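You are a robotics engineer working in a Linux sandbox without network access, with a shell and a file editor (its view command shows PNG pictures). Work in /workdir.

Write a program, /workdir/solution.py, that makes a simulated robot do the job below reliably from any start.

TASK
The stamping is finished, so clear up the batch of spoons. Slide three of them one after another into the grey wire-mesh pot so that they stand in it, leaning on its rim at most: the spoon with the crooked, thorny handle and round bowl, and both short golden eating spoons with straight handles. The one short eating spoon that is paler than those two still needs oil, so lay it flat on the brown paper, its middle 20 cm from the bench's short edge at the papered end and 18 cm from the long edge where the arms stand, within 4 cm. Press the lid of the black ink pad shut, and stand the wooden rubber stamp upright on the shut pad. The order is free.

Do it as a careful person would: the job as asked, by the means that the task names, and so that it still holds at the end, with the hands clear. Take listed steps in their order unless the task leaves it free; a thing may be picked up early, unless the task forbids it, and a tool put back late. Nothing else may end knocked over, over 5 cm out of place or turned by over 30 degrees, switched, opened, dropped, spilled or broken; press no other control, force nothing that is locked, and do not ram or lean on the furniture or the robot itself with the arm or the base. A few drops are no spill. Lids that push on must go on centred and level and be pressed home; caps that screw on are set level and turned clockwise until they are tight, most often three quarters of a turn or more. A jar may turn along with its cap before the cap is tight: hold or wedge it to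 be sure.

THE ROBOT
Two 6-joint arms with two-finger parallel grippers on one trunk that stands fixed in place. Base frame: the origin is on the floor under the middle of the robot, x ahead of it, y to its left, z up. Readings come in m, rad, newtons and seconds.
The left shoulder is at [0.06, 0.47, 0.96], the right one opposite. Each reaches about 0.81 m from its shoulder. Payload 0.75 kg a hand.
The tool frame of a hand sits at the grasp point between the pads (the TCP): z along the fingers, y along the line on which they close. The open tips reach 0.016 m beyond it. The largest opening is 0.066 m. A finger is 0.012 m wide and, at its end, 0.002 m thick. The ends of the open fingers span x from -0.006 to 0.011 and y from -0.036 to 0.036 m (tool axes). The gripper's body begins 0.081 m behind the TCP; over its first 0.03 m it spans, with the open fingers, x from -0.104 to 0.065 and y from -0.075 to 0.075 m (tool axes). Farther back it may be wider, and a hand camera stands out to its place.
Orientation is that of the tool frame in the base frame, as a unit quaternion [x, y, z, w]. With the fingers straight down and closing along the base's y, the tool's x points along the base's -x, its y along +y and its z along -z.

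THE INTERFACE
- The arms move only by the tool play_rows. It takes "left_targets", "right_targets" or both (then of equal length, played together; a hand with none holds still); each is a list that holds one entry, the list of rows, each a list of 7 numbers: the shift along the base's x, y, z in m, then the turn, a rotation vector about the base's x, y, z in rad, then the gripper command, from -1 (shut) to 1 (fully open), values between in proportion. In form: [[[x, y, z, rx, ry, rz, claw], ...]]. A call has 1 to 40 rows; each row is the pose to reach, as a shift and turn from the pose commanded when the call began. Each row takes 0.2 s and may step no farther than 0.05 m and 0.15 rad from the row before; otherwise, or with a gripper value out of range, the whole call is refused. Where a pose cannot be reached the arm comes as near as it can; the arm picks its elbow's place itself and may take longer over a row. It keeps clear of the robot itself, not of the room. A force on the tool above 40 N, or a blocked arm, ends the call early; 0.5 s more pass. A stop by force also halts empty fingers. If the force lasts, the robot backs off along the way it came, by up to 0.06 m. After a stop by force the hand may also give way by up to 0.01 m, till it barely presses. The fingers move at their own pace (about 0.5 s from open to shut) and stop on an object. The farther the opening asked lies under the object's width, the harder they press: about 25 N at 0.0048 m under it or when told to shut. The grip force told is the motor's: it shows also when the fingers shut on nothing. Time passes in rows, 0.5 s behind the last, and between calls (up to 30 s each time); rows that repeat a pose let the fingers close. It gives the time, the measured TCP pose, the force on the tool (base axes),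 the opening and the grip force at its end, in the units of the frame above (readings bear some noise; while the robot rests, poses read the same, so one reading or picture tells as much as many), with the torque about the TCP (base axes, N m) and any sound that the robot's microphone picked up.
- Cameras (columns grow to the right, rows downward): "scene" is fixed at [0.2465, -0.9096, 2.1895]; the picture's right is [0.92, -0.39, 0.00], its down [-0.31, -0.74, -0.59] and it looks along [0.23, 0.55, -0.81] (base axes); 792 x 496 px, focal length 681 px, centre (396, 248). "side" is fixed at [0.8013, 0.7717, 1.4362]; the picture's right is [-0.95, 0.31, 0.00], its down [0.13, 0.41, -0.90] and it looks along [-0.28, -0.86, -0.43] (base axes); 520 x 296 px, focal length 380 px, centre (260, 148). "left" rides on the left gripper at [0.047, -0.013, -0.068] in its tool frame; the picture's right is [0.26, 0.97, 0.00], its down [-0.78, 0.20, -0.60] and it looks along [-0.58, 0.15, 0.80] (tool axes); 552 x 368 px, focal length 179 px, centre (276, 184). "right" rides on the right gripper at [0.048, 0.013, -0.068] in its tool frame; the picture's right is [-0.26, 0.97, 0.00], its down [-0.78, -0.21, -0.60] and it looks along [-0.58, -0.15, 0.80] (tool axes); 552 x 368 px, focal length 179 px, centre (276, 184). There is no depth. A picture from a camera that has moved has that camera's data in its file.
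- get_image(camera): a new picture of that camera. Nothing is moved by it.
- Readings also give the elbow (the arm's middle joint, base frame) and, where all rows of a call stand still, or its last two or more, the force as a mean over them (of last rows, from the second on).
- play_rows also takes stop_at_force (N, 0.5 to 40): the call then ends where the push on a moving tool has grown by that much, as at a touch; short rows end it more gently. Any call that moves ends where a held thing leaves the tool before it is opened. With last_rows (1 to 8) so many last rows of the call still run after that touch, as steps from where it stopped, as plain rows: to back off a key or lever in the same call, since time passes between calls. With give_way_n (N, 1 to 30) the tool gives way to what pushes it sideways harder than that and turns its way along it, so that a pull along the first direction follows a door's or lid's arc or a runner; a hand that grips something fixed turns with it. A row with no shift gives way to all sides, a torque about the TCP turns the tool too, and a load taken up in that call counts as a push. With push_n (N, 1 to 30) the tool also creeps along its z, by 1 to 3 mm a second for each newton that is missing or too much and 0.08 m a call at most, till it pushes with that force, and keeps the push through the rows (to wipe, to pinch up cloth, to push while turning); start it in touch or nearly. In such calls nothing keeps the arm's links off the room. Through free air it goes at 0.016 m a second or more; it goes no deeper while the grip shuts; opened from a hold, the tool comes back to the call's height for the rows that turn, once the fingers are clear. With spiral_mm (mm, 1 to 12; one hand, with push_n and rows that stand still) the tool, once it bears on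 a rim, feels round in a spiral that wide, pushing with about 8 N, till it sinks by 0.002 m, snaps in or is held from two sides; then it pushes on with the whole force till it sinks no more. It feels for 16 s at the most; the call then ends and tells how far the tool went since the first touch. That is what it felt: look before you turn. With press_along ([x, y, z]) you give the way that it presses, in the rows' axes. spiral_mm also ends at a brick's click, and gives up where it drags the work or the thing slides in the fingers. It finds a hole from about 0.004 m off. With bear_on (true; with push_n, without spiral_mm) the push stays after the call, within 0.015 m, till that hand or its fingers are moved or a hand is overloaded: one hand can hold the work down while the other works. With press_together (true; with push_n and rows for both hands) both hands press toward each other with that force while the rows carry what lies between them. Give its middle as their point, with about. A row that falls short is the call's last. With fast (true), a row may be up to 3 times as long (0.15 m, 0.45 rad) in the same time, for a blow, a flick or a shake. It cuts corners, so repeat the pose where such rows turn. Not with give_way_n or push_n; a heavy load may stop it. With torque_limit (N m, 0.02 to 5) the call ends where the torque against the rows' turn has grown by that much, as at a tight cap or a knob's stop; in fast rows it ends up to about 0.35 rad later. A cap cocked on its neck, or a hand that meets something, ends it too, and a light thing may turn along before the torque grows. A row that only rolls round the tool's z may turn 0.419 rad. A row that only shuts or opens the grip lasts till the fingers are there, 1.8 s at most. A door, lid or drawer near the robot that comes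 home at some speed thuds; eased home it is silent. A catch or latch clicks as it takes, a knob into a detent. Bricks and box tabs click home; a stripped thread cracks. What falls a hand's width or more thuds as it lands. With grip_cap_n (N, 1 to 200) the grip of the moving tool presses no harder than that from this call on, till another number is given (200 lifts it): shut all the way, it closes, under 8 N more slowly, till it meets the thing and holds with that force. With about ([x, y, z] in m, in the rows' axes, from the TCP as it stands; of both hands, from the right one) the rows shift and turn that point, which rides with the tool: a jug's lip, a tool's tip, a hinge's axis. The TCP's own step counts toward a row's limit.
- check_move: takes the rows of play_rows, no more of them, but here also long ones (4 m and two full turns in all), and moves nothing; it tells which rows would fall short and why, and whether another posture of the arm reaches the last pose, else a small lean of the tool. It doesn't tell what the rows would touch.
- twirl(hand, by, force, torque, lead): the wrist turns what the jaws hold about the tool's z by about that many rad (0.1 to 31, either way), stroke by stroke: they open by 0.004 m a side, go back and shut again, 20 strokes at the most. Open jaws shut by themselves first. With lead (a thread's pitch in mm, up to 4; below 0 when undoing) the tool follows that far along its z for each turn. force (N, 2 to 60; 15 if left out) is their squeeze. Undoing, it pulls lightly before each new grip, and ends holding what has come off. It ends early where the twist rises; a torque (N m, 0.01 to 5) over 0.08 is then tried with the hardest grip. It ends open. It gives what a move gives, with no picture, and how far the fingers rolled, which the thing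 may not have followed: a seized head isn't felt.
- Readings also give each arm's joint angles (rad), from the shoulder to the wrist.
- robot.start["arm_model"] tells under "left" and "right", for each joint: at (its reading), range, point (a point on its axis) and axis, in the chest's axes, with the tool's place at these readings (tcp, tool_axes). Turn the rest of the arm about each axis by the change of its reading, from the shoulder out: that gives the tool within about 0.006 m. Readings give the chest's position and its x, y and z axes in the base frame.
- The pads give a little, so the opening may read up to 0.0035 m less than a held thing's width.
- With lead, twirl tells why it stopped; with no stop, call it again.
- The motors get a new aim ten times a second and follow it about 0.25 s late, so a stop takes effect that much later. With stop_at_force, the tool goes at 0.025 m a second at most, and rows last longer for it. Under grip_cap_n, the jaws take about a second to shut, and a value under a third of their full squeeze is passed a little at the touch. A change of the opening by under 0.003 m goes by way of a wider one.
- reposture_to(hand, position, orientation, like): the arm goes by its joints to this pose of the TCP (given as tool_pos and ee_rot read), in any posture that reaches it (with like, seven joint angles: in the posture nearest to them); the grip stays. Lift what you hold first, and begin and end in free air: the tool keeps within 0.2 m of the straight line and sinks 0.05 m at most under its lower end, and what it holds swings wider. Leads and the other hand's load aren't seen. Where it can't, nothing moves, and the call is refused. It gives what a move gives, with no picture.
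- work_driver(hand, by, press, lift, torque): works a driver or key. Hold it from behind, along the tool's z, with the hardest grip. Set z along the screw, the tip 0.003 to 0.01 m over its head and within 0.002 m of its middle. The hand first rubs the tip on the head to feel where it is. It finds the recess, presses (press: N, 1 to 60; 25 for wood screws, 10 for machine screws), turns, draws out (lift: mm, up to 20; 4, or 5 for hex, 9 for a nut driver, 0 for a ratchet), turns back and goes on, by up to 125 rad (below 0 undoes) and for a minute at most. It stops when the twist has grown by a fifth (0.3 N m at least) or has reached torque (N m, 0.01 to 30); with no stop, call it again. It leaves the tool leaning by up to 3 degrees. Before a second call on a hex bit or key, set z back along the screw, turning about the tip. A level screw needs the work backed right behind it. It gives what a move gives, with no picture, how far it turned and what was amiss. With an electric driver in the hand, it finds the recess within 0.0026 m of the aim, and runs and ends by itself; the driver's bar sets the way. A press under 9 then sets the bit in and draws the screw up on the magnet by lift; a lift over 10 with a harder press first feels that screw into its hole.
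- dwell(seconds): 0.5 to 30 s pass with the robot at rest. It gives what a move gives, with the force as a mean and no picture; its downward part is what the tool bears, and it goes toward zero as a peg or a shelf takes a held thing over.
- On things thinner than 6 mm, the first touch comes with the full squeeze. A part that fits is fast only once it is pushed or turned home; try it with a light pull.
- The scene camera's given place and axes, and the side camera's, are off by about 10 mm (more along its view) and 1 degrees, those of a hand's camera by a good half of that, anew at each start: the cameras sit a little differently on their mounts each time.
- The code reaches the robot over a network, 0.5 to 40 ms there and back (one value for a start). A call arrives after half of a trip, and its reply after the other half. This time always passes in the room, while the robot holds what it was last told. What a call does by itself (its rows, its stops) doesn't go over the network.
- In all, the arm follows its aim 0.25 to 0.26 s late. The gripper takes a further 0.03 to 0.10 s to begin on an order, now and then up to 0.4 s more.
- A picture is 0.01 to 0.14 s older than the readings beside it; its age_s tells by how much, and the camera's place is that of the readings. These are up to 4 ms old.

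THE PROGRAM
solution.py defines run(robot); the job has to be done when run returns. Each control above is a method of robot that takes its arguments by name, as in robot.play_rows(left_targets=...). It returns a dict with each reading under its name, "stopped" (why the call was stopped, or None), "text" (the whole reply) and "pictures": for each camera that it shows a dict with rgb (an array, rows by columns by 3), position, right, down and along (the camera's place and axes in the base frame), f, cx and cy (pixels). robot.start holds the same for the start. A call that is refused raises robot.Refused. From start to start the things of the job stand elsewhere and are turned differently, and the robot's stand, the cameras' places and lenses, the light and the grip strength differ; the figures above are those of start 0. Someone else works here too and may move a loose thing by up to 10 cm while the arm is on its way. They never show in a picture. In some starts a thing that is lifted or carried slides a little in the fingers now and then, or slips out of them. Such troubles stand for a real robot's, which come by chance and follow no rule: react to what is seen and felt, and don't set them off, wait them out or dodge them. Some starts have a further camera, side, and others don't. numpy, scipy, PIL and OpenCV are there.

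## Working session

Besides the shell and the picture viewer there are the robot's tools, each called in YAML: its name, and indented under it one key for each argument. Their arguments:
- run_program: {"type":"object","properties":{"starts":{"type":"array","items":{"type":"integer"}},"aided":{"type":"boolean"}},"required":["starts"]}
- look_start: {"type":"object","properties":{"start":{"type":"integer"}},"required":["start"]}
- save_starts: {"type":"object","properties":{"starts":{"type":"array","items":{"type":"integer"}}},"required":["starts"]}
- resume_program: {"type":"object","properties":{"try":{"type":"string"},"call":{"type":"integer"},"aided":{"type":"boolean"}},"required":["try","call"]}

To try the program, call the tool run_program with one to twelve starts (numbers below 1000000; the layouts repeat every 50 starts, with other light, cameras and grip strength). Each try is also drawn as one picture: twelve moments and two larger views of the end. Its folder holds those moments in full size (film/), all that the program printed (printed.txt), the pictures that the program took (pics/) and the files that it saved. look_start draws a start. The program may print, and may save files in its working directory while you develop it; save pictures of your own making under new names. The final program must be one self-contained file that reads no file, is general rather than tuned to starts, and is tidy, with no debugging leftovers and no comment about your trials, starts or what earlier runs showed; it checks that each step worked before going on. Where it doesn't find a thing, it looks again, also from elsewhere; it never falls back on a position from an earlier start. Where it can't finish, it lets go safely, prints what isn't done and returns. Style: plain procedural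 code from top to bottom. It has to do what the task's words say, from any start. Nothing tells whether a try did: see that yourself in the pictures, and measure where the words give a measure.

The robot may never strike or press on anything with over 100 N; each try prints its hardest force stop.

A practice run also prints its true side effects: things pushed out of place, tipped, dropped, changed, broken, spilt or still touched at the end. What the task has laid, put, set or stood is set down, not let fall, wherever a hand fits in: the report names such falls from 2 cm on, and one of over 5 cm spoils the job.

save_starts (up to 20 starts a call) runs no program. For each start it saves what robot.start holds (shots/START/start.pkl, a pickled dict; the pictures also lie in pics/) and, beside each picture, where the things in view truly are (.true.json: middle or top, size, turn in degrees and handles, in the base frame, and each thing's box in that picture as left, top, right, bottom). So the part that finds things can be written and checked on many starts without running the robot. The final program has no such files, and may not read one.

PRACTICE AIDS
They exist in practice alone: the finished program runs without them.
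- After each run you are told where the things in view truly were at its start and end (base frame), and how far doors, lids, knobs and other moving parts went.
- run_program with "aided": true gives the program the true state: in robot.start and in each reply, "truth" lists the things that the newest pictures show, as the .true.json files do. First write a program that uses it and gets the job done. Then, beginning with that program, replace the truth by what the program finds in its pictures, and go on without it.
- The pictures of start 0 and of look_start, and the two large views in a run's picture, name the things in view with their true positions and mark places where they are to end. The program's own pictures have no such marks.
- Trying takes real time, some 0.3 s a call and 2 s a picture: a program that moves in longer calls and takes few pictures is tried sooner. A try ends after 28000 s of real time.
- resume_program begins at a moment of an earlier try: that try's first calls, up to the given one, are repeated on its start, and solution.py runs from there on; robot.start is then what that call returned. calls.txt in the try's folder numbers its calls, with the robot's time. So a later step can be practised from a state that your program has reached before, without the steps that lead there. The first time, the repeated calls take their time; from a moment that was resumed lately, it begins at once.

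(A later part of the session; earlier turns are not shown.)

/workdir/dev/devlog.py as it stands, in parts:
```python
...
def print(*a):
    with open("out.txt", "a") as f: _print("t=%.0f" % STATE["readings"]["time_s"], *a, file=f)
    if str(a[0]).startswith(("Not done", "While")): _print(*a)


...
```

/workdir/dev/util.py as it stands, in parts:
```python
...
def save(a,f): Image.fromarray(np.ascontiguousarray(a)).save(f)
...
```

run_program:
  starts: [103,105,106,109,121,122]

```text
start 103: the program ran to its end; ended at 496 s after 305 calls; force stops 0; side effects: none; picture: runs/041_start103/film.png
truly, at the start (base frame, m): round thorn spoon middle [0.581, -0.07, 0.889], turned 162.0 degrees; brush pot top [0.467, 0.07, 0.884], turned -73.0 degrees; finished eating spoon middle [0.49, 0.161, 0.886], turned 0.0 degrees; finished eating spoon middle [0.49, -0.159, 0.886], turned 0.0 degrees; sanded eating spoon middle [0.49, -0.219, 0.886], turned 0.0 degrees; papered oiling area top [0.73, -0.02, 0.88], turned 90.0 degrees; ink pad lid middle [0.502, 0.274, 0.924], turned to 100.5 degrees (shut 0.0, open 180.0); rubber stamp middle [0.353, 0.303, 0.919], turned -79.0 degrees; ink pad middle [0.551, 0.277, 0.887], turned 93.0 degrees; oil pump middle [0.474, 0.5, 1.074], slid to -0.0 (shut 0.0, open 0.013); brush pot middle [0.467, 0.07, 0.929], turned -73.0 degrees; oil jar lid middle [0.675, 0.435, 0.885], turned 90.0 degrees; oil jar middle [0.687, 0.175, 0.912], turned 52.0 degrees; wax tin lid middle [0.69, 0.53, 0.884], turned 90.0 degrees; lid middle [0.7, 0.615, 1.033], turned 76.0 degrees; rag jar lid middle [0.765, 0.435, 0.885], turned 90.0 degrees
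truly, at the end (base frame, m): round thorn spoon middle [0.482, 0.074, 0.98], turned 1.0 degrees; brush pot top [0.467, 0.068, 0.884], turned -72.0 degrees; finished eating spoon middle [0.482, 0.065, 0.958], turned 9.0 degrees; finished eating spoon middle [0.483, 0.084, 0.964], turned 58.0 degrees; sanded eating spoon middle [0.472, -0.059, 0.886], turned -140.0 degrees; papered oiling area top [0.73, -0.02, 0.88], turned 90.0 degrees; ink pad lid middle [0.552, 0.277, 0.895], turned to -0.0 degrees (shut 0.0, open 180.0); rubber stamp middle [0.554, 0.277, 0.936], turned -150.0 degrees; ink pad middle [0.552, 0.277, 0.887], turned 93.0 degrees; oil pump middle [0.474, 0.5, 1.074], slid to -0.0 (shut 0.0, open 0.013); brush pot middle [0.467, 0.068, 0.929], turned -72.0 degrees
truly, parts that move: ink pad lid turns from 0 (shut) to 180 (open) degrees: 100.5 at the start, -0 to 100.5 on the way, -0 at the end; oil pump slides from 0 (shut) to 13 (open) mm: -0 at the start, -0 to -0 on the way, -0 at the end

start 105: the program ran to its end; ended at 428 s after 251 calls; force stops 0; side effects: none; picture: runs/041_start105/film.png
truly, at the start (base frame, m): round thorn spoon middle [0.581, -0.17, 0.889], turned 162.0 degrees; brush pot top [0.39, -0.108, 0.884], turned -130.0 degrees; finished eating spoon middle [0.49, 0.06, 0.886], turned 0.0 degrees; finished eating spoon middle [0.49, -0.26, 0.886], turned 0.0 degrees; sanded eating spoon middle [0.49, -0.32, 0.886], turned 0.0 degrees; papered oiling area top [0.73, -0.12, 0.88], turned 90.0 degrees; ink pad lid middle [0.515, 0.157, 0.924], turned to 100.5 degrees (shut 0.0, open 180.0); rubber stamp middle [0.384, 0.213, 0.919], turned -80.0 degrees; ink pad middle [0.564, 0.159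, 0.887], turned 92.0 degrees; brush pot middle [0.39, -0.108, 0.929], turned -130.0 degrees; oil pump middle [0.475, 0.4, 1.074], slid to -0.0 (shut 0.0, open 0.013)
truly, at the end (base frame, m): round thorn spoon middle [0.402, -0.144, 0.976], turned -32.0 degrees; brush pot top [0.39, -0.109, 0.884], turned -130.0 degrees; finished eating spoon middle [0.406, -0.098, 0.963], turned -22.0 degrees; finished eating spoon middle [0.403, -0.116, 0.958], turned -22.0 degrees; sanded eating spoon middle [0.488, -0.169, 0.886], turned -80.0 degrees; papered oiling area top [0.73, -0.12, 0.88], turned 90.0 degrees; ink pad lid middle [0.567, 0.158, 0.895], turned to -0.0 degrees (shut 0.0, open 180.0); rubber stamp middle [0.567, 0.158, 0.936], turned -104.0 degrees; ink pad middle [0.567, 0.158, 0.887], turned 92.0 degrees; oil pump middle [0.475, 0.4, 1.074], slid to -0.0 (shut 0.0, open 0.013); warming plate plug middle [0.365, 0.66, 0.975], turned 90.0 degrees; warming plate cord middle [0.401, 0.612, 0.894]; brush pot middle [0.39, -0.109, 0.929], turned -130.0 degrees; oil warming pan middle [0.605, 0.625, 1.02], turned 90.0 degrees
truly, parts that move: ink pad lid turns from 0 (shut) to 180 (open) degrees: 100.5 at the start, -0 to 100.5 on the way, -0 at the end; oil pump slides from 0 (shut) to 13 (open) mm: -0 at the start, -0 to -0 on the way, -0 at the end

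start 106: the program ran to its end; ended at 561 s after 347 calls; force stops 0; side effects: none; picture: runs/041_start106/film.png
truly, at the start (base frame, m): round thorn spoon middle [0.631, -0.12, 0.889], turned 162.0 degrees; brush pot top [0.457, -0.02, 0.884], turned -163.0 degrees; finished eating spoon middle [0.54, 0.111, 0.886], turned 0.0 degrees; finished eating spoon middle [0.54, -0.209, 0.886], turned 0.0 degrees; sanded eating spoon middle [0.54, -0.269, 0.886], turned 0.0 degrees; papered oiling area top [0.78, -0.07, 0.88], turned 90.0 degrees; ink pad lid middle [0.561, 0.289, 0.924], turned to 100.5 degrees (shut 0.0, open 180.0); rubber stamp middle [0.401, 0.305, 0.919], turned 40.0 degrees; ink pad middle [0.558, 0.338, 0.887], turned -176.0 degrees; oil pump middle [0.524, 0.45, 1.074], slid to -0.0 (shut 0.0, open 0.013); brush pot middle [0.457, -0.02, 0.929], turned -163.0 degrees; oil jar middle [0.737, 0.125, 0.912], turned 52.0 degrees; oil jar lid middle [0.725, 0.385, 0.885], turned 90.0 degrees
truly, at the end (base frame, m): round thorn spoon middle [0.485, -0.055, 0.974], turned -18.0 degrees; brush pot top [0.463, -0.025, 0.884], turned -162.0 degrees; finished eating spoon middle [0.477, -0.026, 0.958], turned -8.0 degrees; finished eating spoon middle [0.477, -0.005, 0.965], turned 26.0 degrees; sanded eating spoon middle [0.522, -0.129, 0.886], turned -112.0 degrees; papered oiling area top [0.78, -0.07, 0.88], turned 90.0 degrees; ink pad lid middle [0.559, 0.338, 0.895], turned to -0.0 degrees (shut 0.0, open 180.0); rubber stamp middle [0.559, 0.337, 0.936], turned -23.0 degrees; ink pad middle [0.559, 0.338, 0.887], turned -176.0 degrees; oil pump middle [0.524, 0.45, 1.074], slid to -0.0 (shut 0.0, open 0.013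); warming plate plug middle [0.415, 0.71, 0.975], turned 90.0 degrees; warming plate cord middle [0.45, 0.662, 0.894]
truly, parts that move: ink pad lid turns from 0 (shut) to 180 (open) degrees: 100.5 at the start, -0 to 100.5 on the way, -0 at the end; oil pump slides from 0 (shut) to 13 (open) mm: -0 at the start, -0 to -0 on the way, -0 at the end
Looking again: the pad is no longer under the stamp

start 109: the program ran to its end; ended at 528 s after 304 calls; force stops 0; side effects: none; picture: runs/041_start109/film.png
truly, at the start (base frame, m): round thorn spoon middle [0.568, 0.03, 0.889], turned 89.0 degrees; brush pot top [0.365, 0.088, 0.884], turned 71.0 degrees; finished eating spoon middle [0.429, 0.241, 0.886], turned 150.0 degrees; finished eating spoon middle [0.408, -0.045, 0.886], turned -175.0 degrees; sanded eating spoon middle [0.475, -0.181, 0.886], turned -3.0 degrees; papered oiling area top [0.73, 0.03, 0.88], turned 90.0 degrees; ink pad lid middle [0.503, 0.318, 0.924], turned to 100.5 degrees (shut 0.0, open 180.0); rubber stamp middle [0.316, 0.368, 0.919], turned -13.0 degrees; ink pad middle [0.487, 0.365, 0.887], turned -161.0 degrees; oil pump middle [0.475, 0.55, 1.074], slid to -0.0 (shut 0.0, open 0.013); brush pot middle [0.365, 0.088, 0.929], turned 71.0 degrees; oil jar lid middle [0.675, 0.485, 0.885], turned 90.0 degrees; warming plate cord middle [0.401, 0.762, 0.894]; warming plate plug middle [0.365, 0.81, 0.975], turned 90.0 degrees; lid middle [0.7, 0.665, 1.033], turned 76.0 degrees; oil warming pan middle [0.605, 0.775, 1.02], turned 90.0 degrees
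truly, at the end (base frame, m): round thorn spoon middle [0.385, 0.117, 0.972], turned 54.0 degrees; brush pot top [0.365, 0.087, 0.884], turned 71.0 degrees; finished eating spoon middle [0.375, 0.068, 0.963], turned 1.0 degrees; finished eating spoon middle [0.38, 0.085, 0.958], turned -4.0 degrees; sanded eating spoon middle [0.472, -0.01, 0.886], turned 69.0 degrees; papered oiling area top [0.73, 0.03, 0.88], turned 90.0 degrees; ink pad lid middle [0.487, 0.365, 0.895], turned to -0.0 degrees (shut 0.0, open 180.0); rubber stamp middle [0.488, 0.368, 0.936], turned 1.0 degrees; ink pad middle [0.487, 0.365, 0.887], turned -161.0 degrees; oil pump middle [0.475, 0.55, 1.074], slid to -0.0 (shut 0.0, open 0.013); brush pot middle [0.365, 0.087, 0.929], turned 71.0 degrees
truly, parts that move: ink pad lid turns from 0 (shut) to 180 (open) degrees: 100.5 at the start, -0 to 100.5 on the way, -0 at the end; oil pump slides from 0 (shut) to 13 (open) mm: -0 at the start, -0 to -0 on the way, -0 at the end
Looking again: not all things have been found

start 121: the program ran to its end; ended at 415 s after 248 calls; force stops 0; side effects: none; picture: runs/041_start121/film.png
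truly, at the start (base frame, m): round thorn spoon middle [0.581, -0.12, 0.889], turned 162.0 degrees; brush pot top [0.405, 0.011, 0.884], turned -139.0 degrees; finished eating spoon middle [0.53, 0.141, 0.886], turned 156.0 degrees; finished eating spoon middle [0.49, -0.21, 0.886], turned 0.0 degrees; sanded eating spoon middle [0.471, -0.285, 0.886], turned -8.0 degrees; papered oiling area top [0.73, -0.07, 0.88], turned 90.0 degrees; ink pad lid middle [0.344, 0.256, 0.924], turned to 100.5 degrees (shut 0.0, open 180.0); rubber stamp middle [0.348, 0.3, 0.919], turned -96.0 degrees; ink pad middle [0.333, 0.208, 0.887], turned -13.0 degrees; brush pot middle [0.405, 0.011, 0.929], turned -139.0 degrees; oil pump middle [0.475, 0.45, 1.074], slid to -0.0 (shut 0.0, open 0.013); oil jar middle [0.687, 0.125, 0.912], turned 52.0 degrees
truly, at the end (base frame, m): round thorn spoon middle [0.421, -0.014, 0.974], turned -31.0 degrees; brush pot top [0.406, 0.017, 0.884], turned -139.0 degrees; finished eating spoon middle [0.426, 0.013, 0.962], turned 22.0 degrees; finished eating spoon middle [0.416, 0.037, 0.964], turned 40.0 degrees; sanded eating spoon middle [0.47, -0.109, 0.886], turned -109.0 degrees; papered oiling area top [0.73, -0.07, 0.88], turned 90.0 degrees; ink pad lid middle [0.334, 0.207, 0.895], turned to -0.0 degrees (shut 0.0, open 180.0); rubber stamp middle [0.334, 0.204, 0.936], turned -123.0 degrees; ink pad middle [0.333, 0.207, 0.887], turned -13.0 degrees; oil pump middle [0.475, 0.45, 1.074], slid to -0.0 (shut 0.0, open 0.013); warming plate plug middle [0.365, 0.71, 0.975], turned 90.0 degrees; warming plate cord middle [0.401, 0.662, 0.894]
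truly, parts that move: ink pad lid turns from 0 (shut) to 180 (open) degrees: 100.5 at the start, -0 to 100.5 on the way, -0 at the end; oil pump slides from 0 (shut) to 13 (open) mm: -0 at the start, -0 to -0 on the way, -0 at the end

start 122: the program ran to its end; ended at 422 s after 251 calls; force stops 0; side effects: none; picture: runs/041_start122/film.png
truly, at the start (base frame, m): round thorn spoon middle [0.581, -0.12, 0.889], turned 162.0 degrees; brush pot top [0.395, -0.012, 0.884], turned 131.0 degrees; finished eating spoon middle [0.489, 0.131, 0.886], turned -7.0 degrees; finished eating spoon middle [0.49, -0.21, 0.886], turned 0.0 degrees; sanded eating spoon middle [0.49, -0.27, 0.886], turned 0.0 degrees; papered oiling area top [0.73, -0.07, 0.88], turned 90.0 degrees; ink pad lid middle [0.433, 0.291, 0.924], turned to 100.5 degrees (shut 0.0, open 180.0); rubber stamp middle [0.339, 0.293, 0.919], turned 130.0 degrees; ink pad middle [0.458, 0.249, 0.887], turned 31.0 degrees; brush pot middle [0.395, -0.012, 0.929], turned 131.0 degrees; oil pump middle [0.475, 0.45, 1.074], slid to -0.0 (shut 0.0, open 0.013); oil jar middle [0.687, 0.125, 0.912], turned 52.0 degrees
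truly, at the end (base frame, m): round thorn spoon middle [0.42, -0.04, 0.972], turned -13.0 degrees; brush pot top [0.394, -0.014, 0.884], turned 132.0 degrees; finished eating spoon middle [0.409, -0.013, 0.958], turned -4.0 degrees; finished eating spoon middle [0.403, 0.008, 0.964], turned 11.0 degrees; sanded eating spoon middle [0.472, -0.109, 0.886], turned -102.0 degrees; papered oiling area top [0.73, -0.07, 0.88], turned 90.0 degrees; ink pad lid middle [0.459, 0.247, 0.895], turned to -0.0 degrees (shut 0.0, open 180.0); rubber stamp middle [0.46, 0.245, 0.936], turned 107.0 degrees; ink pad middle [0.459, 0.247, 0.887], turned 31.0 degrees; oil pump middle [0.475, 0.45, 1.074], slid to -0.0 (shut 0.0, open 0.013); warming plate plug middle [0.365, 0.71, 0.975], turned 90.0 degrees; warming plate cord middle [0.401, 0.662, 0.894]
truly, parts that move: ink pad lid turns from 0 (shut) to 180 (open) degrees: 100.5 at the start, -0 to 100.5 on the way, -0 at the end; oil pump slides from 0 (shut) to 13 (open) mm: -0 at the start, -0 to -0 on the way, -0 at the end
```

```bash
cd /workdir; ls runs/041_start103 runs/041_start103/film; python3 -c "
from PIL import Image
im=Image.open('runs/041_start103/film.png'); print(im.size)
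import glob
for f in sorted(glob.glob('runs/041_start103/film/*')): print(f, Image.open(f).size if f.endswith('png') else '')
"
```

```text
runs/041_start103:
calls.txt
film
film.png
pics
printed.txt
solution.py

runs/041_start103/film:
00_0s.png
01_28s.png
02_85s.png
03_103s.png
04_137s.png
05_179s.png
06_211s.png
07_283s.png
08_329s.png
09_382s.png
10_488s.png
11_496s.png
(1280, 1000)
runs/041_start103/film/00_0s.png (640, 400)
runs/041_start103/film/01_28s.png (640, 400)
runs/041_start103/film/02_85s.png (640, 400)
runs/041_start103/film/03_103s.png (640, 400)
runs/041_start103/film/04_137s.png (640, 400)
runs/041_start103/film/05_179s.png (640, 400)
runs/041_start103/film/06_211s.png (640, 400)
runs/041_start103/film/07_283s.png (640, 400)
runs/041_start103/film/08_329s.png (640, 400)
runs/041_start103/film/09_382s.png (640, 400)
runs/041_start103/film/10_488s.png (640, 400)
runs/041_start103/film/11_496s.png (640, 400)
```

View /workdir/runs/041_start106/film.png

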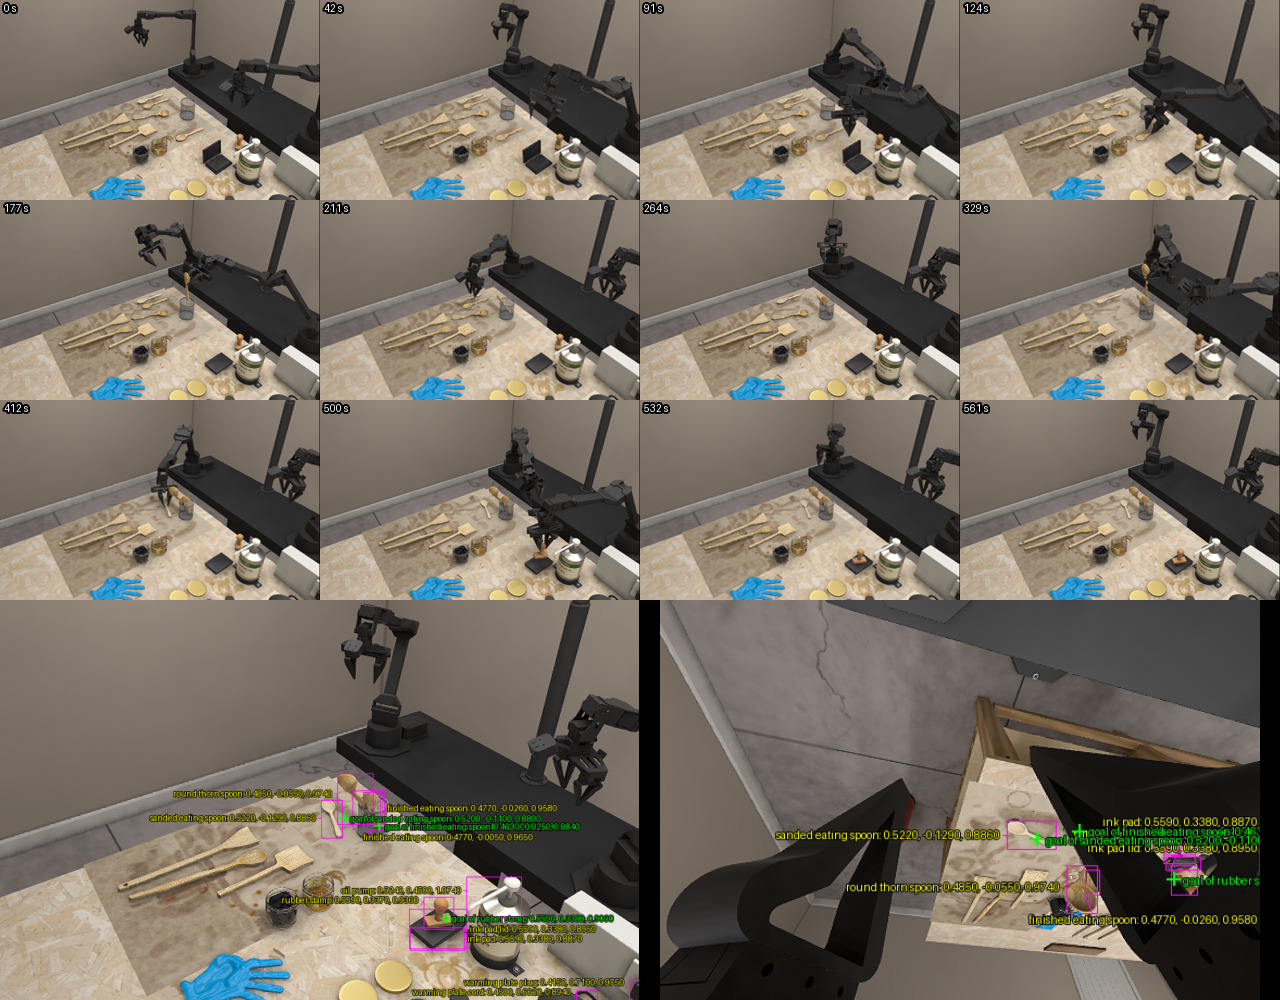

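```bash
cd /workdir; cat > dev/ends.py <<'E'
import sys,glob
from PIL import Image, ImageDraw
runs=sorted(glob.glob('/workdir/runs/%s_start*'%sys.argv[1]))
W,H=480,300
out=Image.new('RGB',(W*3,H*((len(runs)+2)//3)))
for k,r in enumerate(runs):
    im=Image.open(sorted(glob.glob(r+'/film/*.png'))[-1]).convert('RGB').crop((200,100,600,350)).resize((W,H),Image.LANCZOS)
    ImageDraw.Draw(im).text((5,5),r.split('/')[-1],fill='yellow')
    out.paste(im,(W*(k%3),H*(k//3)))
out.save('/tmp/ends.png')
E
python3 dev/ends.py 041
```

```text
(no output)
```

View /tmp/ends.png

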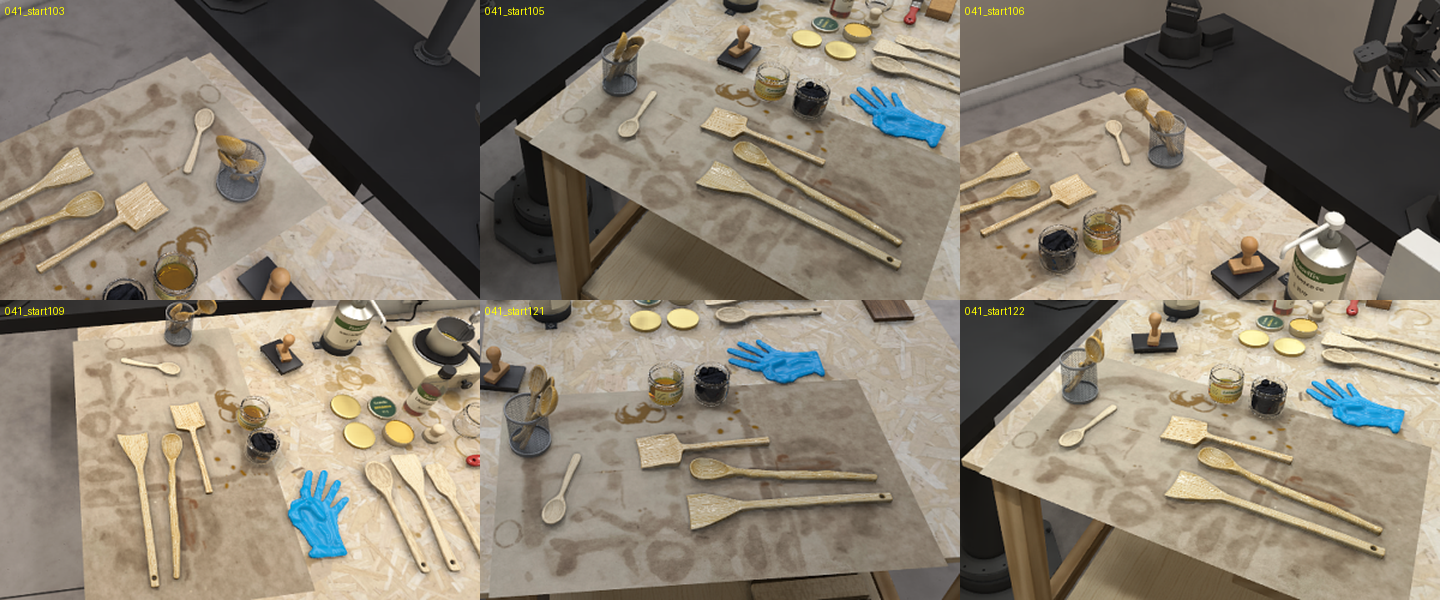

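run_program:
  starts: [123,124,129,127,132,119]

```text
start 123: the program ran to its end; ended at 439 s after 268 calls; force stops 0; side effects: none; picture: runs/042_start123/film.png
truly, at the start (base frame, m): round thorn spoon middle [0.581, -0.12, 0.889], turned 162.0 degrees; brush pot top [0.366, 0.022, 0.884], turned -65.0 degrees; finished eating spoon middle [0.49, 0.111, 0.886], turned 0.0 degrees; finished eating spoon middle [0.49, -0.209, 0.886], turned 0.0 degrees; sanded eating spoon middle [0.49, -0.269, 0.886], turned 0.0 degrees; papered oiling area top [0.73, -0.07, 0.88], turned 90.0 degrees; ink pad lid middle [0.492, 0.24, 0.924], turned to 100.5 degrees (shut 0.0, open 180.0); rubber stamp middle [0.422, 0.303, 0.919], turned -104.0 degrees; ink pad middle [0.541, 0.238, 0.887], turned 88.0 degrees; brush pot middle [0.366, 0.022, 0.929], turned -65.0 degrees; oil pump middle [0.474, 0.45, 1.074], slid to -0.0 (shut 0.0, open 0.013)
truly, at the end (base frame, m): round thorn spoon middle [0.401, 0.04, 0.973], turned 12.0 degrees; brush pot top [0.366, 0.028, 0.884], turned -69.0 degrees; finished eating spoon middle [0.379, 0.022, 0.958], turned -34.0 degrees; finished eating spoon middle [0.366, 0.01, 0.962], turned -34.0 degrees; sanded eating spoon middle [0.467, -0.105, 0.886], turned -111.0 degrees; papered oiling area top [0.73, -0.07, 0.88], turned 90.0 degrees; ink pad lid middle [0.544, 0.237, 0.895], turned to -0.0 degrees (shut 0.0, open 180.0); rubber stamp middle [0.55, 0.24, 0.936], turned -138.0 degrees; ink pad middle [0.544, 0.237, 0.887], turned 88.0 degrees; oil pump middle [0.474, 0.45, 1.074], slid to -0.0 (shut 0.0, open 0.013); warming plate plug middle [0.365, 0.71, 0.975], turned 90.0 degrees; warming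 plate cord middle [0.4, 0.662, 0.894]; brush pot middle [0.366, 0.028, 0.929], turned -69.0 degrees
truly, parts that move: ink pad lid turns from 0 (shut) to 180 (open) degrees: 100.5 at the start, -0 to 100.5 on the way, -0 at the end; oil pump slides from 0 (shut) to 13 (open) mm: -0 at the start, -0 to -0 on the way, -0 at the end

start 124: the program ran to its end; ended at 422 s after 254 calls; force stops 0; side effects: none; picture: runs/042_start124/film.png
truly, at the start (base frame, m): round thorn spoon middle [0.581, -0.17, 0.889], turned 162.0 degrees; brush pot top [0.383, -0.119, 0.884], turned -44.0 degrees; finished eating spoon middle [0.516, 0.056, 0.886], turned -118.0 degrees; finished eating spoon middle [0.49, -0.26, 0.886], turned 0.0 degrees; sanded eating spoon middle [0.505, -0.327, 0.886], turned 172.0 degrees; papered oiling area top [0.73, -0.12, 0.88], turned 90.0 degrees; ink pad lid middle [0.44, 0.215, 0.924], turned to 100.5 degrees (shut 0.0, open 180.0); rubber stamp middle [0.342, 0.22, 0.919], turned 12.0 degrees; ink pad middle [0.483, 0.239, 0.887], turned 119.0 degrees; oil pump middle [0.475, 0.4, 1.074], slid to -0.0 (shut 0.0, open 0.013); brush pot middle [0.383, -0.119, 0.929], turned -44.0 degrees; oil jar middle [0.687, 0.075, 0.912], turned 52.0 degrees; oil jar lid middle [0.675, 0.335, 0.885], turned 90.0 degrees
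truly, at the end (base frame, m): round thorn spoon middle [0.411, -0.103, 0.97], turned 15.0 degrees; brush pot top [0.383, -0.121, 0.884], turned -44.0 degrees; finished eating spoon middle [0.394, -0.146, 0.968], turned -56.0 degrees; finished eating spoon middle [0.397, -0.127, 0.958], turned 2.0 degrees; sanded eating spoon middle [0.475, -0.159, 0.886], turned -86.0 degrees; papered oiling area top [0.73, -0.12, 0.88], turned 90.0 degrees; ink pad lid middle [0.485, 0.238, 0.895], turned to -0.0 degrees (shut 0.0, open 180.0); rubber stamp middle [0.49, 0.239, 0.936], turned 45.0 degrees; ink pad middle [0.485, 0.238, 0.887], turned 119.0 degrees; oil pump middle [0.475, 0.4, 1.074], slid to -0.0 (shut 0.0, open 0.013); brush pot middle [0.383, -0.121, 0.929], turned -44.0 degrees; warming plate cord middle [0.401, 0.612, 0.894]; oil warming pan middle [0.605, 0.625, 1.02], turned 90.0 degrees
truly, parts that move: ink pad lid turns from 0 (shut) to 180 (open) degrees: 100.5 at the start, -0 to 100.5 on the way, -0 at the end; oil pump slides from 0 (shut) to 13 (open) mm: -0 at the start, -0 to -0 on the way, -0 at the end

start 129: the program ran to its end; ended at 441 s after 265 calls; force stops 0; side effects: none; picture: runs/042_start129/film.png
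truly, at the start (base frame, m): round thorn spoon middle [0.581, -0.12, 0.889], turned 162.0 degrees; brush pot top [0.406, -0.019, 0.884], turned 64.0 degrees; finished eating spoon middle [0.514, 0.11, 0.886], turned -10.0 degrees; finished eating spoon middle [0.49, -0.21, 0.886], turned 0.0 degrees; sanded eating spoon middle [0.49, -0.27, 0.886], turned 0.0 degrees; papered oiling area top [0.73, -0.07, 0.88], turned 90.0 degrees; ink pad lid middle [0.498, 0.272, 0.924], turned to 100.5 degrees (shut 0.0, open 180.0); rubber stamp middle [0.355, 0.309, 0.919], turned -63.0 degrees; ink pad middle [0.527, 0.312, 0.887], turned 144.0 degrees; brush pot middle [0.406, -0.019, 0.929], turned 64.0 degrees; oil pump middle [0.475, 0.45, 1.074], slid to -0.0 (shut 0.0, open 0.013); oil jar middle [0.687, 0.125, 0.912], turned 52.0 degrees
truly, at the end (base frame, m): round thorn spoon middle [0.421, -0.048, 0.97], turned -46.0 degrees; brush pot top [0.409, -0.015, 0.884], turned 60.0 degrees; finished eating spoon middle [0.428, -0.019, 0.962], turned -28.0 degrees; finished eating spoon middle [0.422, 0.009, 0.969], turned 54.0 degrees; sanded eating spoon middle [0.483, -0.123, 0.886], turned -91.0 degrees; papered oiling area top [0.73, -0.07, 0.88], turned 90.0 degrees; ink pad lid middle [0.529, 0.312, 0.895], turned to -0.0 degrees (shut 0.0, open 180.0); rubber stamp middle [0.529, 0.313, 0.936], turned -11.0 degrees; ink pad middle [0.529, 0.312, 0.887], turned 144.0 degrees; oil pump middle [0.475, 0.45, 1.074], slid to -0.0 (shut 0.0, open 0.013); warming plate plug middle [0.365, 0.71, 0.975], turned 90.0 degrees; warming plate cord middle [0.401, 0.662, 0.894]
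truly, parts that move: ink pad lid turns from 0 (shut) to 180 (open) degrees: 100.5 at the start, -0 to 100.5 on the way, -0 at the end; oil pump slides from 0 (shut) to 13 (open) mm: -0 at the start, -0 to -0 on the way, -0 at the end

start 127: the program ran to its end; ended at 530 s after 296 calls; force stops 0; side effects: ink pad was pushed out of place; picture: runs/042_start127/film.png
truly, at the start (base frame, m): round thorn spoon middle [0.581, -0.17, 0.889], turned 162.0 degrees; brush pot top [0.401, -0.018, 0.884], turned 97.0 degrees; finished eating spoon middle [0.49, 0.06, 0.886], turned 0.0 degrees; finished eating spoon middle [0.49, -0.26, 0.886], turned 0.0 degrees; sanded eating spoon middle [0.49, -0.32, 0.886], turned 0.0 degrees; papered oiling area top [0.73, -0.12, 0.88], turned 90.0 degrees; ink pad lid middle [0.526, 0.093, 0.924], turned to 100.5 degrees (shut 0.0, open 180.0); rubber stamp middle [0.418, 0.147, 0.919], turned 1.0 degrees; ink pad middle [0.524, 0.142, 0.887], turned -178.0 degrees; brush pot middle [0.401, -0.018, 0.929], turned 97.0 degrees; oil pump middle [0.475, 0.4, 1.074], slid to -0.0 (shut 0.0, open 0.013)
truly, at the end (base frame, m): round thorn spoon middle [0.424, -0.05, 0.976], turned -15.0 degrees; brush pot top [0.403, -0.02, 0.884], turned 98.0 degrees; finished eating spoon middle [0.416, -0.023, 0.958], turned -7.0 degrees; finished eating spoon middle [0.418, -0.003, 0.964], turned 38.0 degrees; sanded eating spoon middle [0.474, -0.158, 0.886], turned -131.0 degrees; papered oiling area top [0.73, -0.12, 0.88], turned 90.0 degrees; ink pad lid middle [0.502, 0.195, 0.895], turned to -0.0 degrees (shut 0.0, open 180.0); rubber stamp middle [0.501, 0.198, 0.936], turned 33.0 degrees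; ink pad middle [0.501, 0.195, 0.887], turned -157.0 degrees; oil pump middle [0.475, 0.4, 1.074], slid to -0.0 (shut 0.0, open 0.013); warming plate plug middle [0.365, 0.66, 0.975], turned 90.0 degrees; warming plate cord middle [0.401, 0.612, 0.894]; oil warming pan middle [0.605, 0.625, 1.02], turned 90.0 degrees
truly, parts that move: ink pad lid turns from 0 (shut) to 180 (open) degrees: 100.5 at the start, -0 to 106.7 on the way, -0 at the end; oil pump slides from 0 (shut) to 13 (open) mm: -0 at the start, -0 to -0 on the way, -0 at the end
Looking again: a move of the left arm ended early: stopped in row 9 (left hand): the held thing left the tool; the commanded pose is now the measured one

start 132: the program ran to its end; ended at 563 s after 331 calls; force stops 0; side effects: none; picture: runs/042_start132/film.png
truly, at the start (base frame, m): round thorn spoon middle [0.631, -0.17, 0.889], turned 162.0 degrees; brush pot top [0.446, -0.135, 0.884], turned -72.0 degrees; finished eating spoon middle [0.475, 0.013, 0.886], turned -25.0 degrees; finished eating spoon middle [0.54, -0.26, 0.886], turned 0.0 degrees; sanded eating spoon middle [0.54, -0.32, 0.886], turned 0.0 degrees; papered oiling area top [0.78, -0.12, 0.88], turned 90.0 degrees; ink pad lid middle [0.499, 0.184, 0.923], turned to 101.1 degrees (shut 0.0, open 180.0); rubber stamp middle [0.369, 0.287, 0.919], turned -99.0 degrees; ink pad middle [0.491, 0.135, 0.887], turned -9.0 degrees; brush pot middle [0.446, -0.135, 0.929], turned -72.0 degrees; oil pump middle [0.525, 0.4, 1.074], slid to -0.0 (shut 0.0, open 0.013)
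truly, at the end (base frame, m): round thorn spoon middle [0.473, -0.114, 0.971], turned 21.0 degrees; brush pot top [0.448, -0.137, 0.884], turned -73.0 degrees; finished eating spoon middle [0.46, -0.159, 0.966], turned -12.0 degrees; finished eating spoon middle [0.463, -0.139, 0.958], turned 8.0 degrees; sanded eating spoon middle [0.537, -0.173, 0.886], turned -91.0 degrees; papered oiling area top [0.78, -0.12, 0.88], turned 90.0 degrees; ink pad lid middle [0.493, 0.134, 0.895], turned to -0.0 degrees (shut 0.0, open 180.0); rubber stamp middle [0.49, 0.133, 0.936], turned -127.0 degrees; ink pad middle [0.492, 0.134, 0.887], turned -9.0 degrees; oil pump middle [0.525, 0.4, 1.074], slid to -0.0 (shut 0.0, open 0.013); warming plate plug middle [0.415, 0.66, 0.975], turned 90.0 degrees; brush pot middle [0.448, -0.137, 0.929], turned -73.0 degrees; warming plate cord middle [0.451, 0.612, 0.894]
truly, parts that move: ink pad lid turns from 0 (shut) to 180 (open) degrees: 101.1 at the start, -0 to 101.1 on the way, -0 at the end; oil pump slides from 0 (shut) to 13 (open) mm: -0 at the start, -0 to -0 on the way, -0 at the end

start 119: the program ran to its end; ended at 803 s after 438 calls; force stops 0; side effects: none; picture: runs/042_start119/film.png
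truly, at the start (base frame, m): round thorn spoon middle [0.631, -0.12, 0.889], turned 162.0 degrees; brush pot top [0.478, 0.013, 0.884], turned 172.0 degrees; finished eating spoon middle [0.54, 0.119, 0.886], turned 162.0 degrees; finished eating spoon middle [0.54, -0.21, 0.886], turned 0.0 degrees; sanded eating spoon middle [0.54, -0.27, 0.886], turned 0.0 degrees; papered oiling area top [0.78, -0.07, 0.88], turned 90.0 degrees; ink pad lid middle [0.535, 0.334, 0.924], turned to 100.5 degrees (shut 0.0, open 180.0); rubber stamp middle [0.37, 0.237, 0.919], turned -113.0 degrees; ink pad middle [0.539, 0.285, 0.887], turned 5.0 degrees; oil pump middle [0.525, 0.45, 1.074], slid to -0.0 (shut 0.0, open 0.013); brush pot middle [0.478, 0.013, 0.929], turned 172.0 degrees; oil jar middle [0.737, 0.125, 0.912], turned 52.0 degrees; oil jar lid middle [0.725, 0.385, 0.885], turned 90.0 degrees
truly, at the end (base frame, m): round thorn spoon middle [0.496, -0.031, 0.968], turned -66.0 degrees; brush pot top [0.481, -0.001, 0.884], turned 150.0 degrees; finished eating spoon middle [0.493, 0.002, 0.959], turned 2.0 degrees; finished eating spoon middle [0.468, 0.018, 0.961], turned 170.0 degrees; sanded eating spoon middle [0.519, -0.123, 0.886], turned -31.0 degrees; papered oiling area top [0.78, -0.07, 0.88], turned 90.0 degrees; ink pad lid middle [0.536, 0.335, 0.883], turned to 180.0 degrees (shut 0.0, open 180.0); rubber stamp middle [0.37, 0.237, 0.919], turned -113.0 degrees; ink pad middle [0.538, 0.262, 0.887], turned 1.0 degrees; oil pump middle [0.525, 0.45, 1.074], slid to -0.0 (shut 0.0, open 0.013); warming plate plug middle [0.415, 0.71, 0.975], turned 90.0 degrees; warming plate cord middle [0.451, 0.662, 0.894]
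truly, parts that move: ink pad lid turns from 0 (shut) to 180 (open) degrees: 100.5 at the start, 100.5 to 180 on the way, 180 at the end; oil pump slides from 0 (shut) to 13 (open) mm: -0 at the start, -0 to -0 on the way, -0 at the end
Taking a fresh grasp: the thorn spoon could not be lined up with the pot
Looking again: the pad is no longer where it was
Looking again: the pad is no longer where it was
Looking again: what is left to do is out of sight or out of reach
Looking again: what is left to do is out of sight or out of reach
Looking again: what is left to do is out of sight or out of reach
Looking again: what is left to do is out of sight or out of reach
Looking again: what is left to do is out of sight or out of reach
Not done, or not seen to be done: the ink pad is shut
Not done, or not seen to be done: the stamp stands on the shut pad
```

```bash
cd /workdir
ls runs/042_start127/film runs/042_start119/film; ls runs/042_start127/pics | head -70 | tr '\n' ' '; echo; sed -n 1,75p runs/042_start127/calls.txt | cut -c1-150
```

```text
runs/042_start119/film:
00_0s.png
01_42s.png
02_109s.png
03_142s.png
04_203s.png
05_273s.png
06_384s.png
07_490s.png
08_547s.png
09_632s.png
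10_746s.png
11_803s.png

runs/042_start127/film:
00_0s.png
01_29s.png
02_89s.png
03_120s.png
04_152s.png
05_220s.png
06_255s.png
07_322s.png
08_366s.png
09_427s.png
10_524s.png
11_530s.png
000_left.json 000_left.png 000_right.json 000_right.png 000_scene.json 000_scene.png 000_side.json 000_side.png 007_right.json 007_right.png 010_right.json 010_right.png 014_right.json 014_right.png 016_right.json 016_right.png 021_left.json 021_left.png 024_left.json 024_left.png 028_left.json 028_left.png 030_left.json 030_left.png 033_left.json 033_left.png 035_scene.json 035_scene.png 039_left.json 039_left.png 041_left.json 041_left.png 062_right.json 062_right.png 066_right.json 066_right.png 069_right.json 069_right.png 072_right.json 072_right.png 076_left.json 076_left.png 078_left.json 078_left.png 082_left.json 082_left.png 084_left.json 084_left.png 086_left.json 086_left.png 089_scene.json 089_scene.png 092_left.json 092_left.png 094_left.json 094_left.png 111_right.json 111_right.png 112_left.json 112_left.png 113_scene.json 113_scene.png 118_right.json 118_right.png 119_left.json 119_left.png 120_scene.json 120_scene.png 126_right.json 126_right.png 
1 4.0 s play_rows
2 7.1 s play_rows
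3 10.6 s play_rows
4 12.9 s play_rows
5 12.9 s get_image
6 16.2 s play_rows
7 17.5 s play_rows
8 17.5 s get_image
9 20.9 s play_rows
10 23.2 s play_rows
11 23.2 s get_image
12 25.7 s play_rows
13 25.7 s get_image
14 29.0 s play_rows
15 30.4 s play_rows
16 33.7 s play_rows
17 33.7 s get_image
18 36.8 s play_rows
19 36.8 s get_image
20 40.1 s play_rows
21 42.4 s play_rows
22 42.4 s get_image
23 45.0 s play_rows
24 45.0 s get_image
25 48.5 s play_rows
26 48.5 s get_image
27 51.0 s play_rows
28 51.0 s get_image
29 83.9 s play_rows
30 86.6 s play_rows
31 86.6 s get_image
32 88.2 s play_rows
33 88.2 s get_image
34 89.2 s play_rows
35 90.3 s play_rows
36 91.2 s play_rows
37 92.0 s play_rows
38 92.9 s play_rows
39 94.2 s play_rows
40 95.1 s play_rows
41 96.0 s play_rows
42 96.7 s play_rows
43 98.0 s play_rows
44 99.7 s play_rows
45 103.8 s play_rows
46 106.9 s play_rows
47 109.0 s play_rows
48 112.3 s play_rows
49 114.9 s play_rows
50 114.9 s get_image
51 118.2 s play_rows
52 119.5 s play_rows
53 119.5 s get_image
54 122.8 s play_rows
55 125.2 s play_rows
56 125.2 s get_image
57 127.7 s play_rows
58 127.7 s get_image
59 131.2 s play_rows
60 134.9 s play_rows
61 134.9 s get_image
62 138.1 s play_rows
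63 138.1 s get_image
64 141.2 s play_rows
65 143.3 s play_rows
66 143.3 s get_image
67 146.0 s play_rows
68 146.0 s get_image
69 149.8 s play_rows
70 149.8 s get_image
71 151.7 s play_rows
72 151.7 s get_image
73 185.8 s play_rows
74 185.8 s get_image
75 187.4 s play_rows
```

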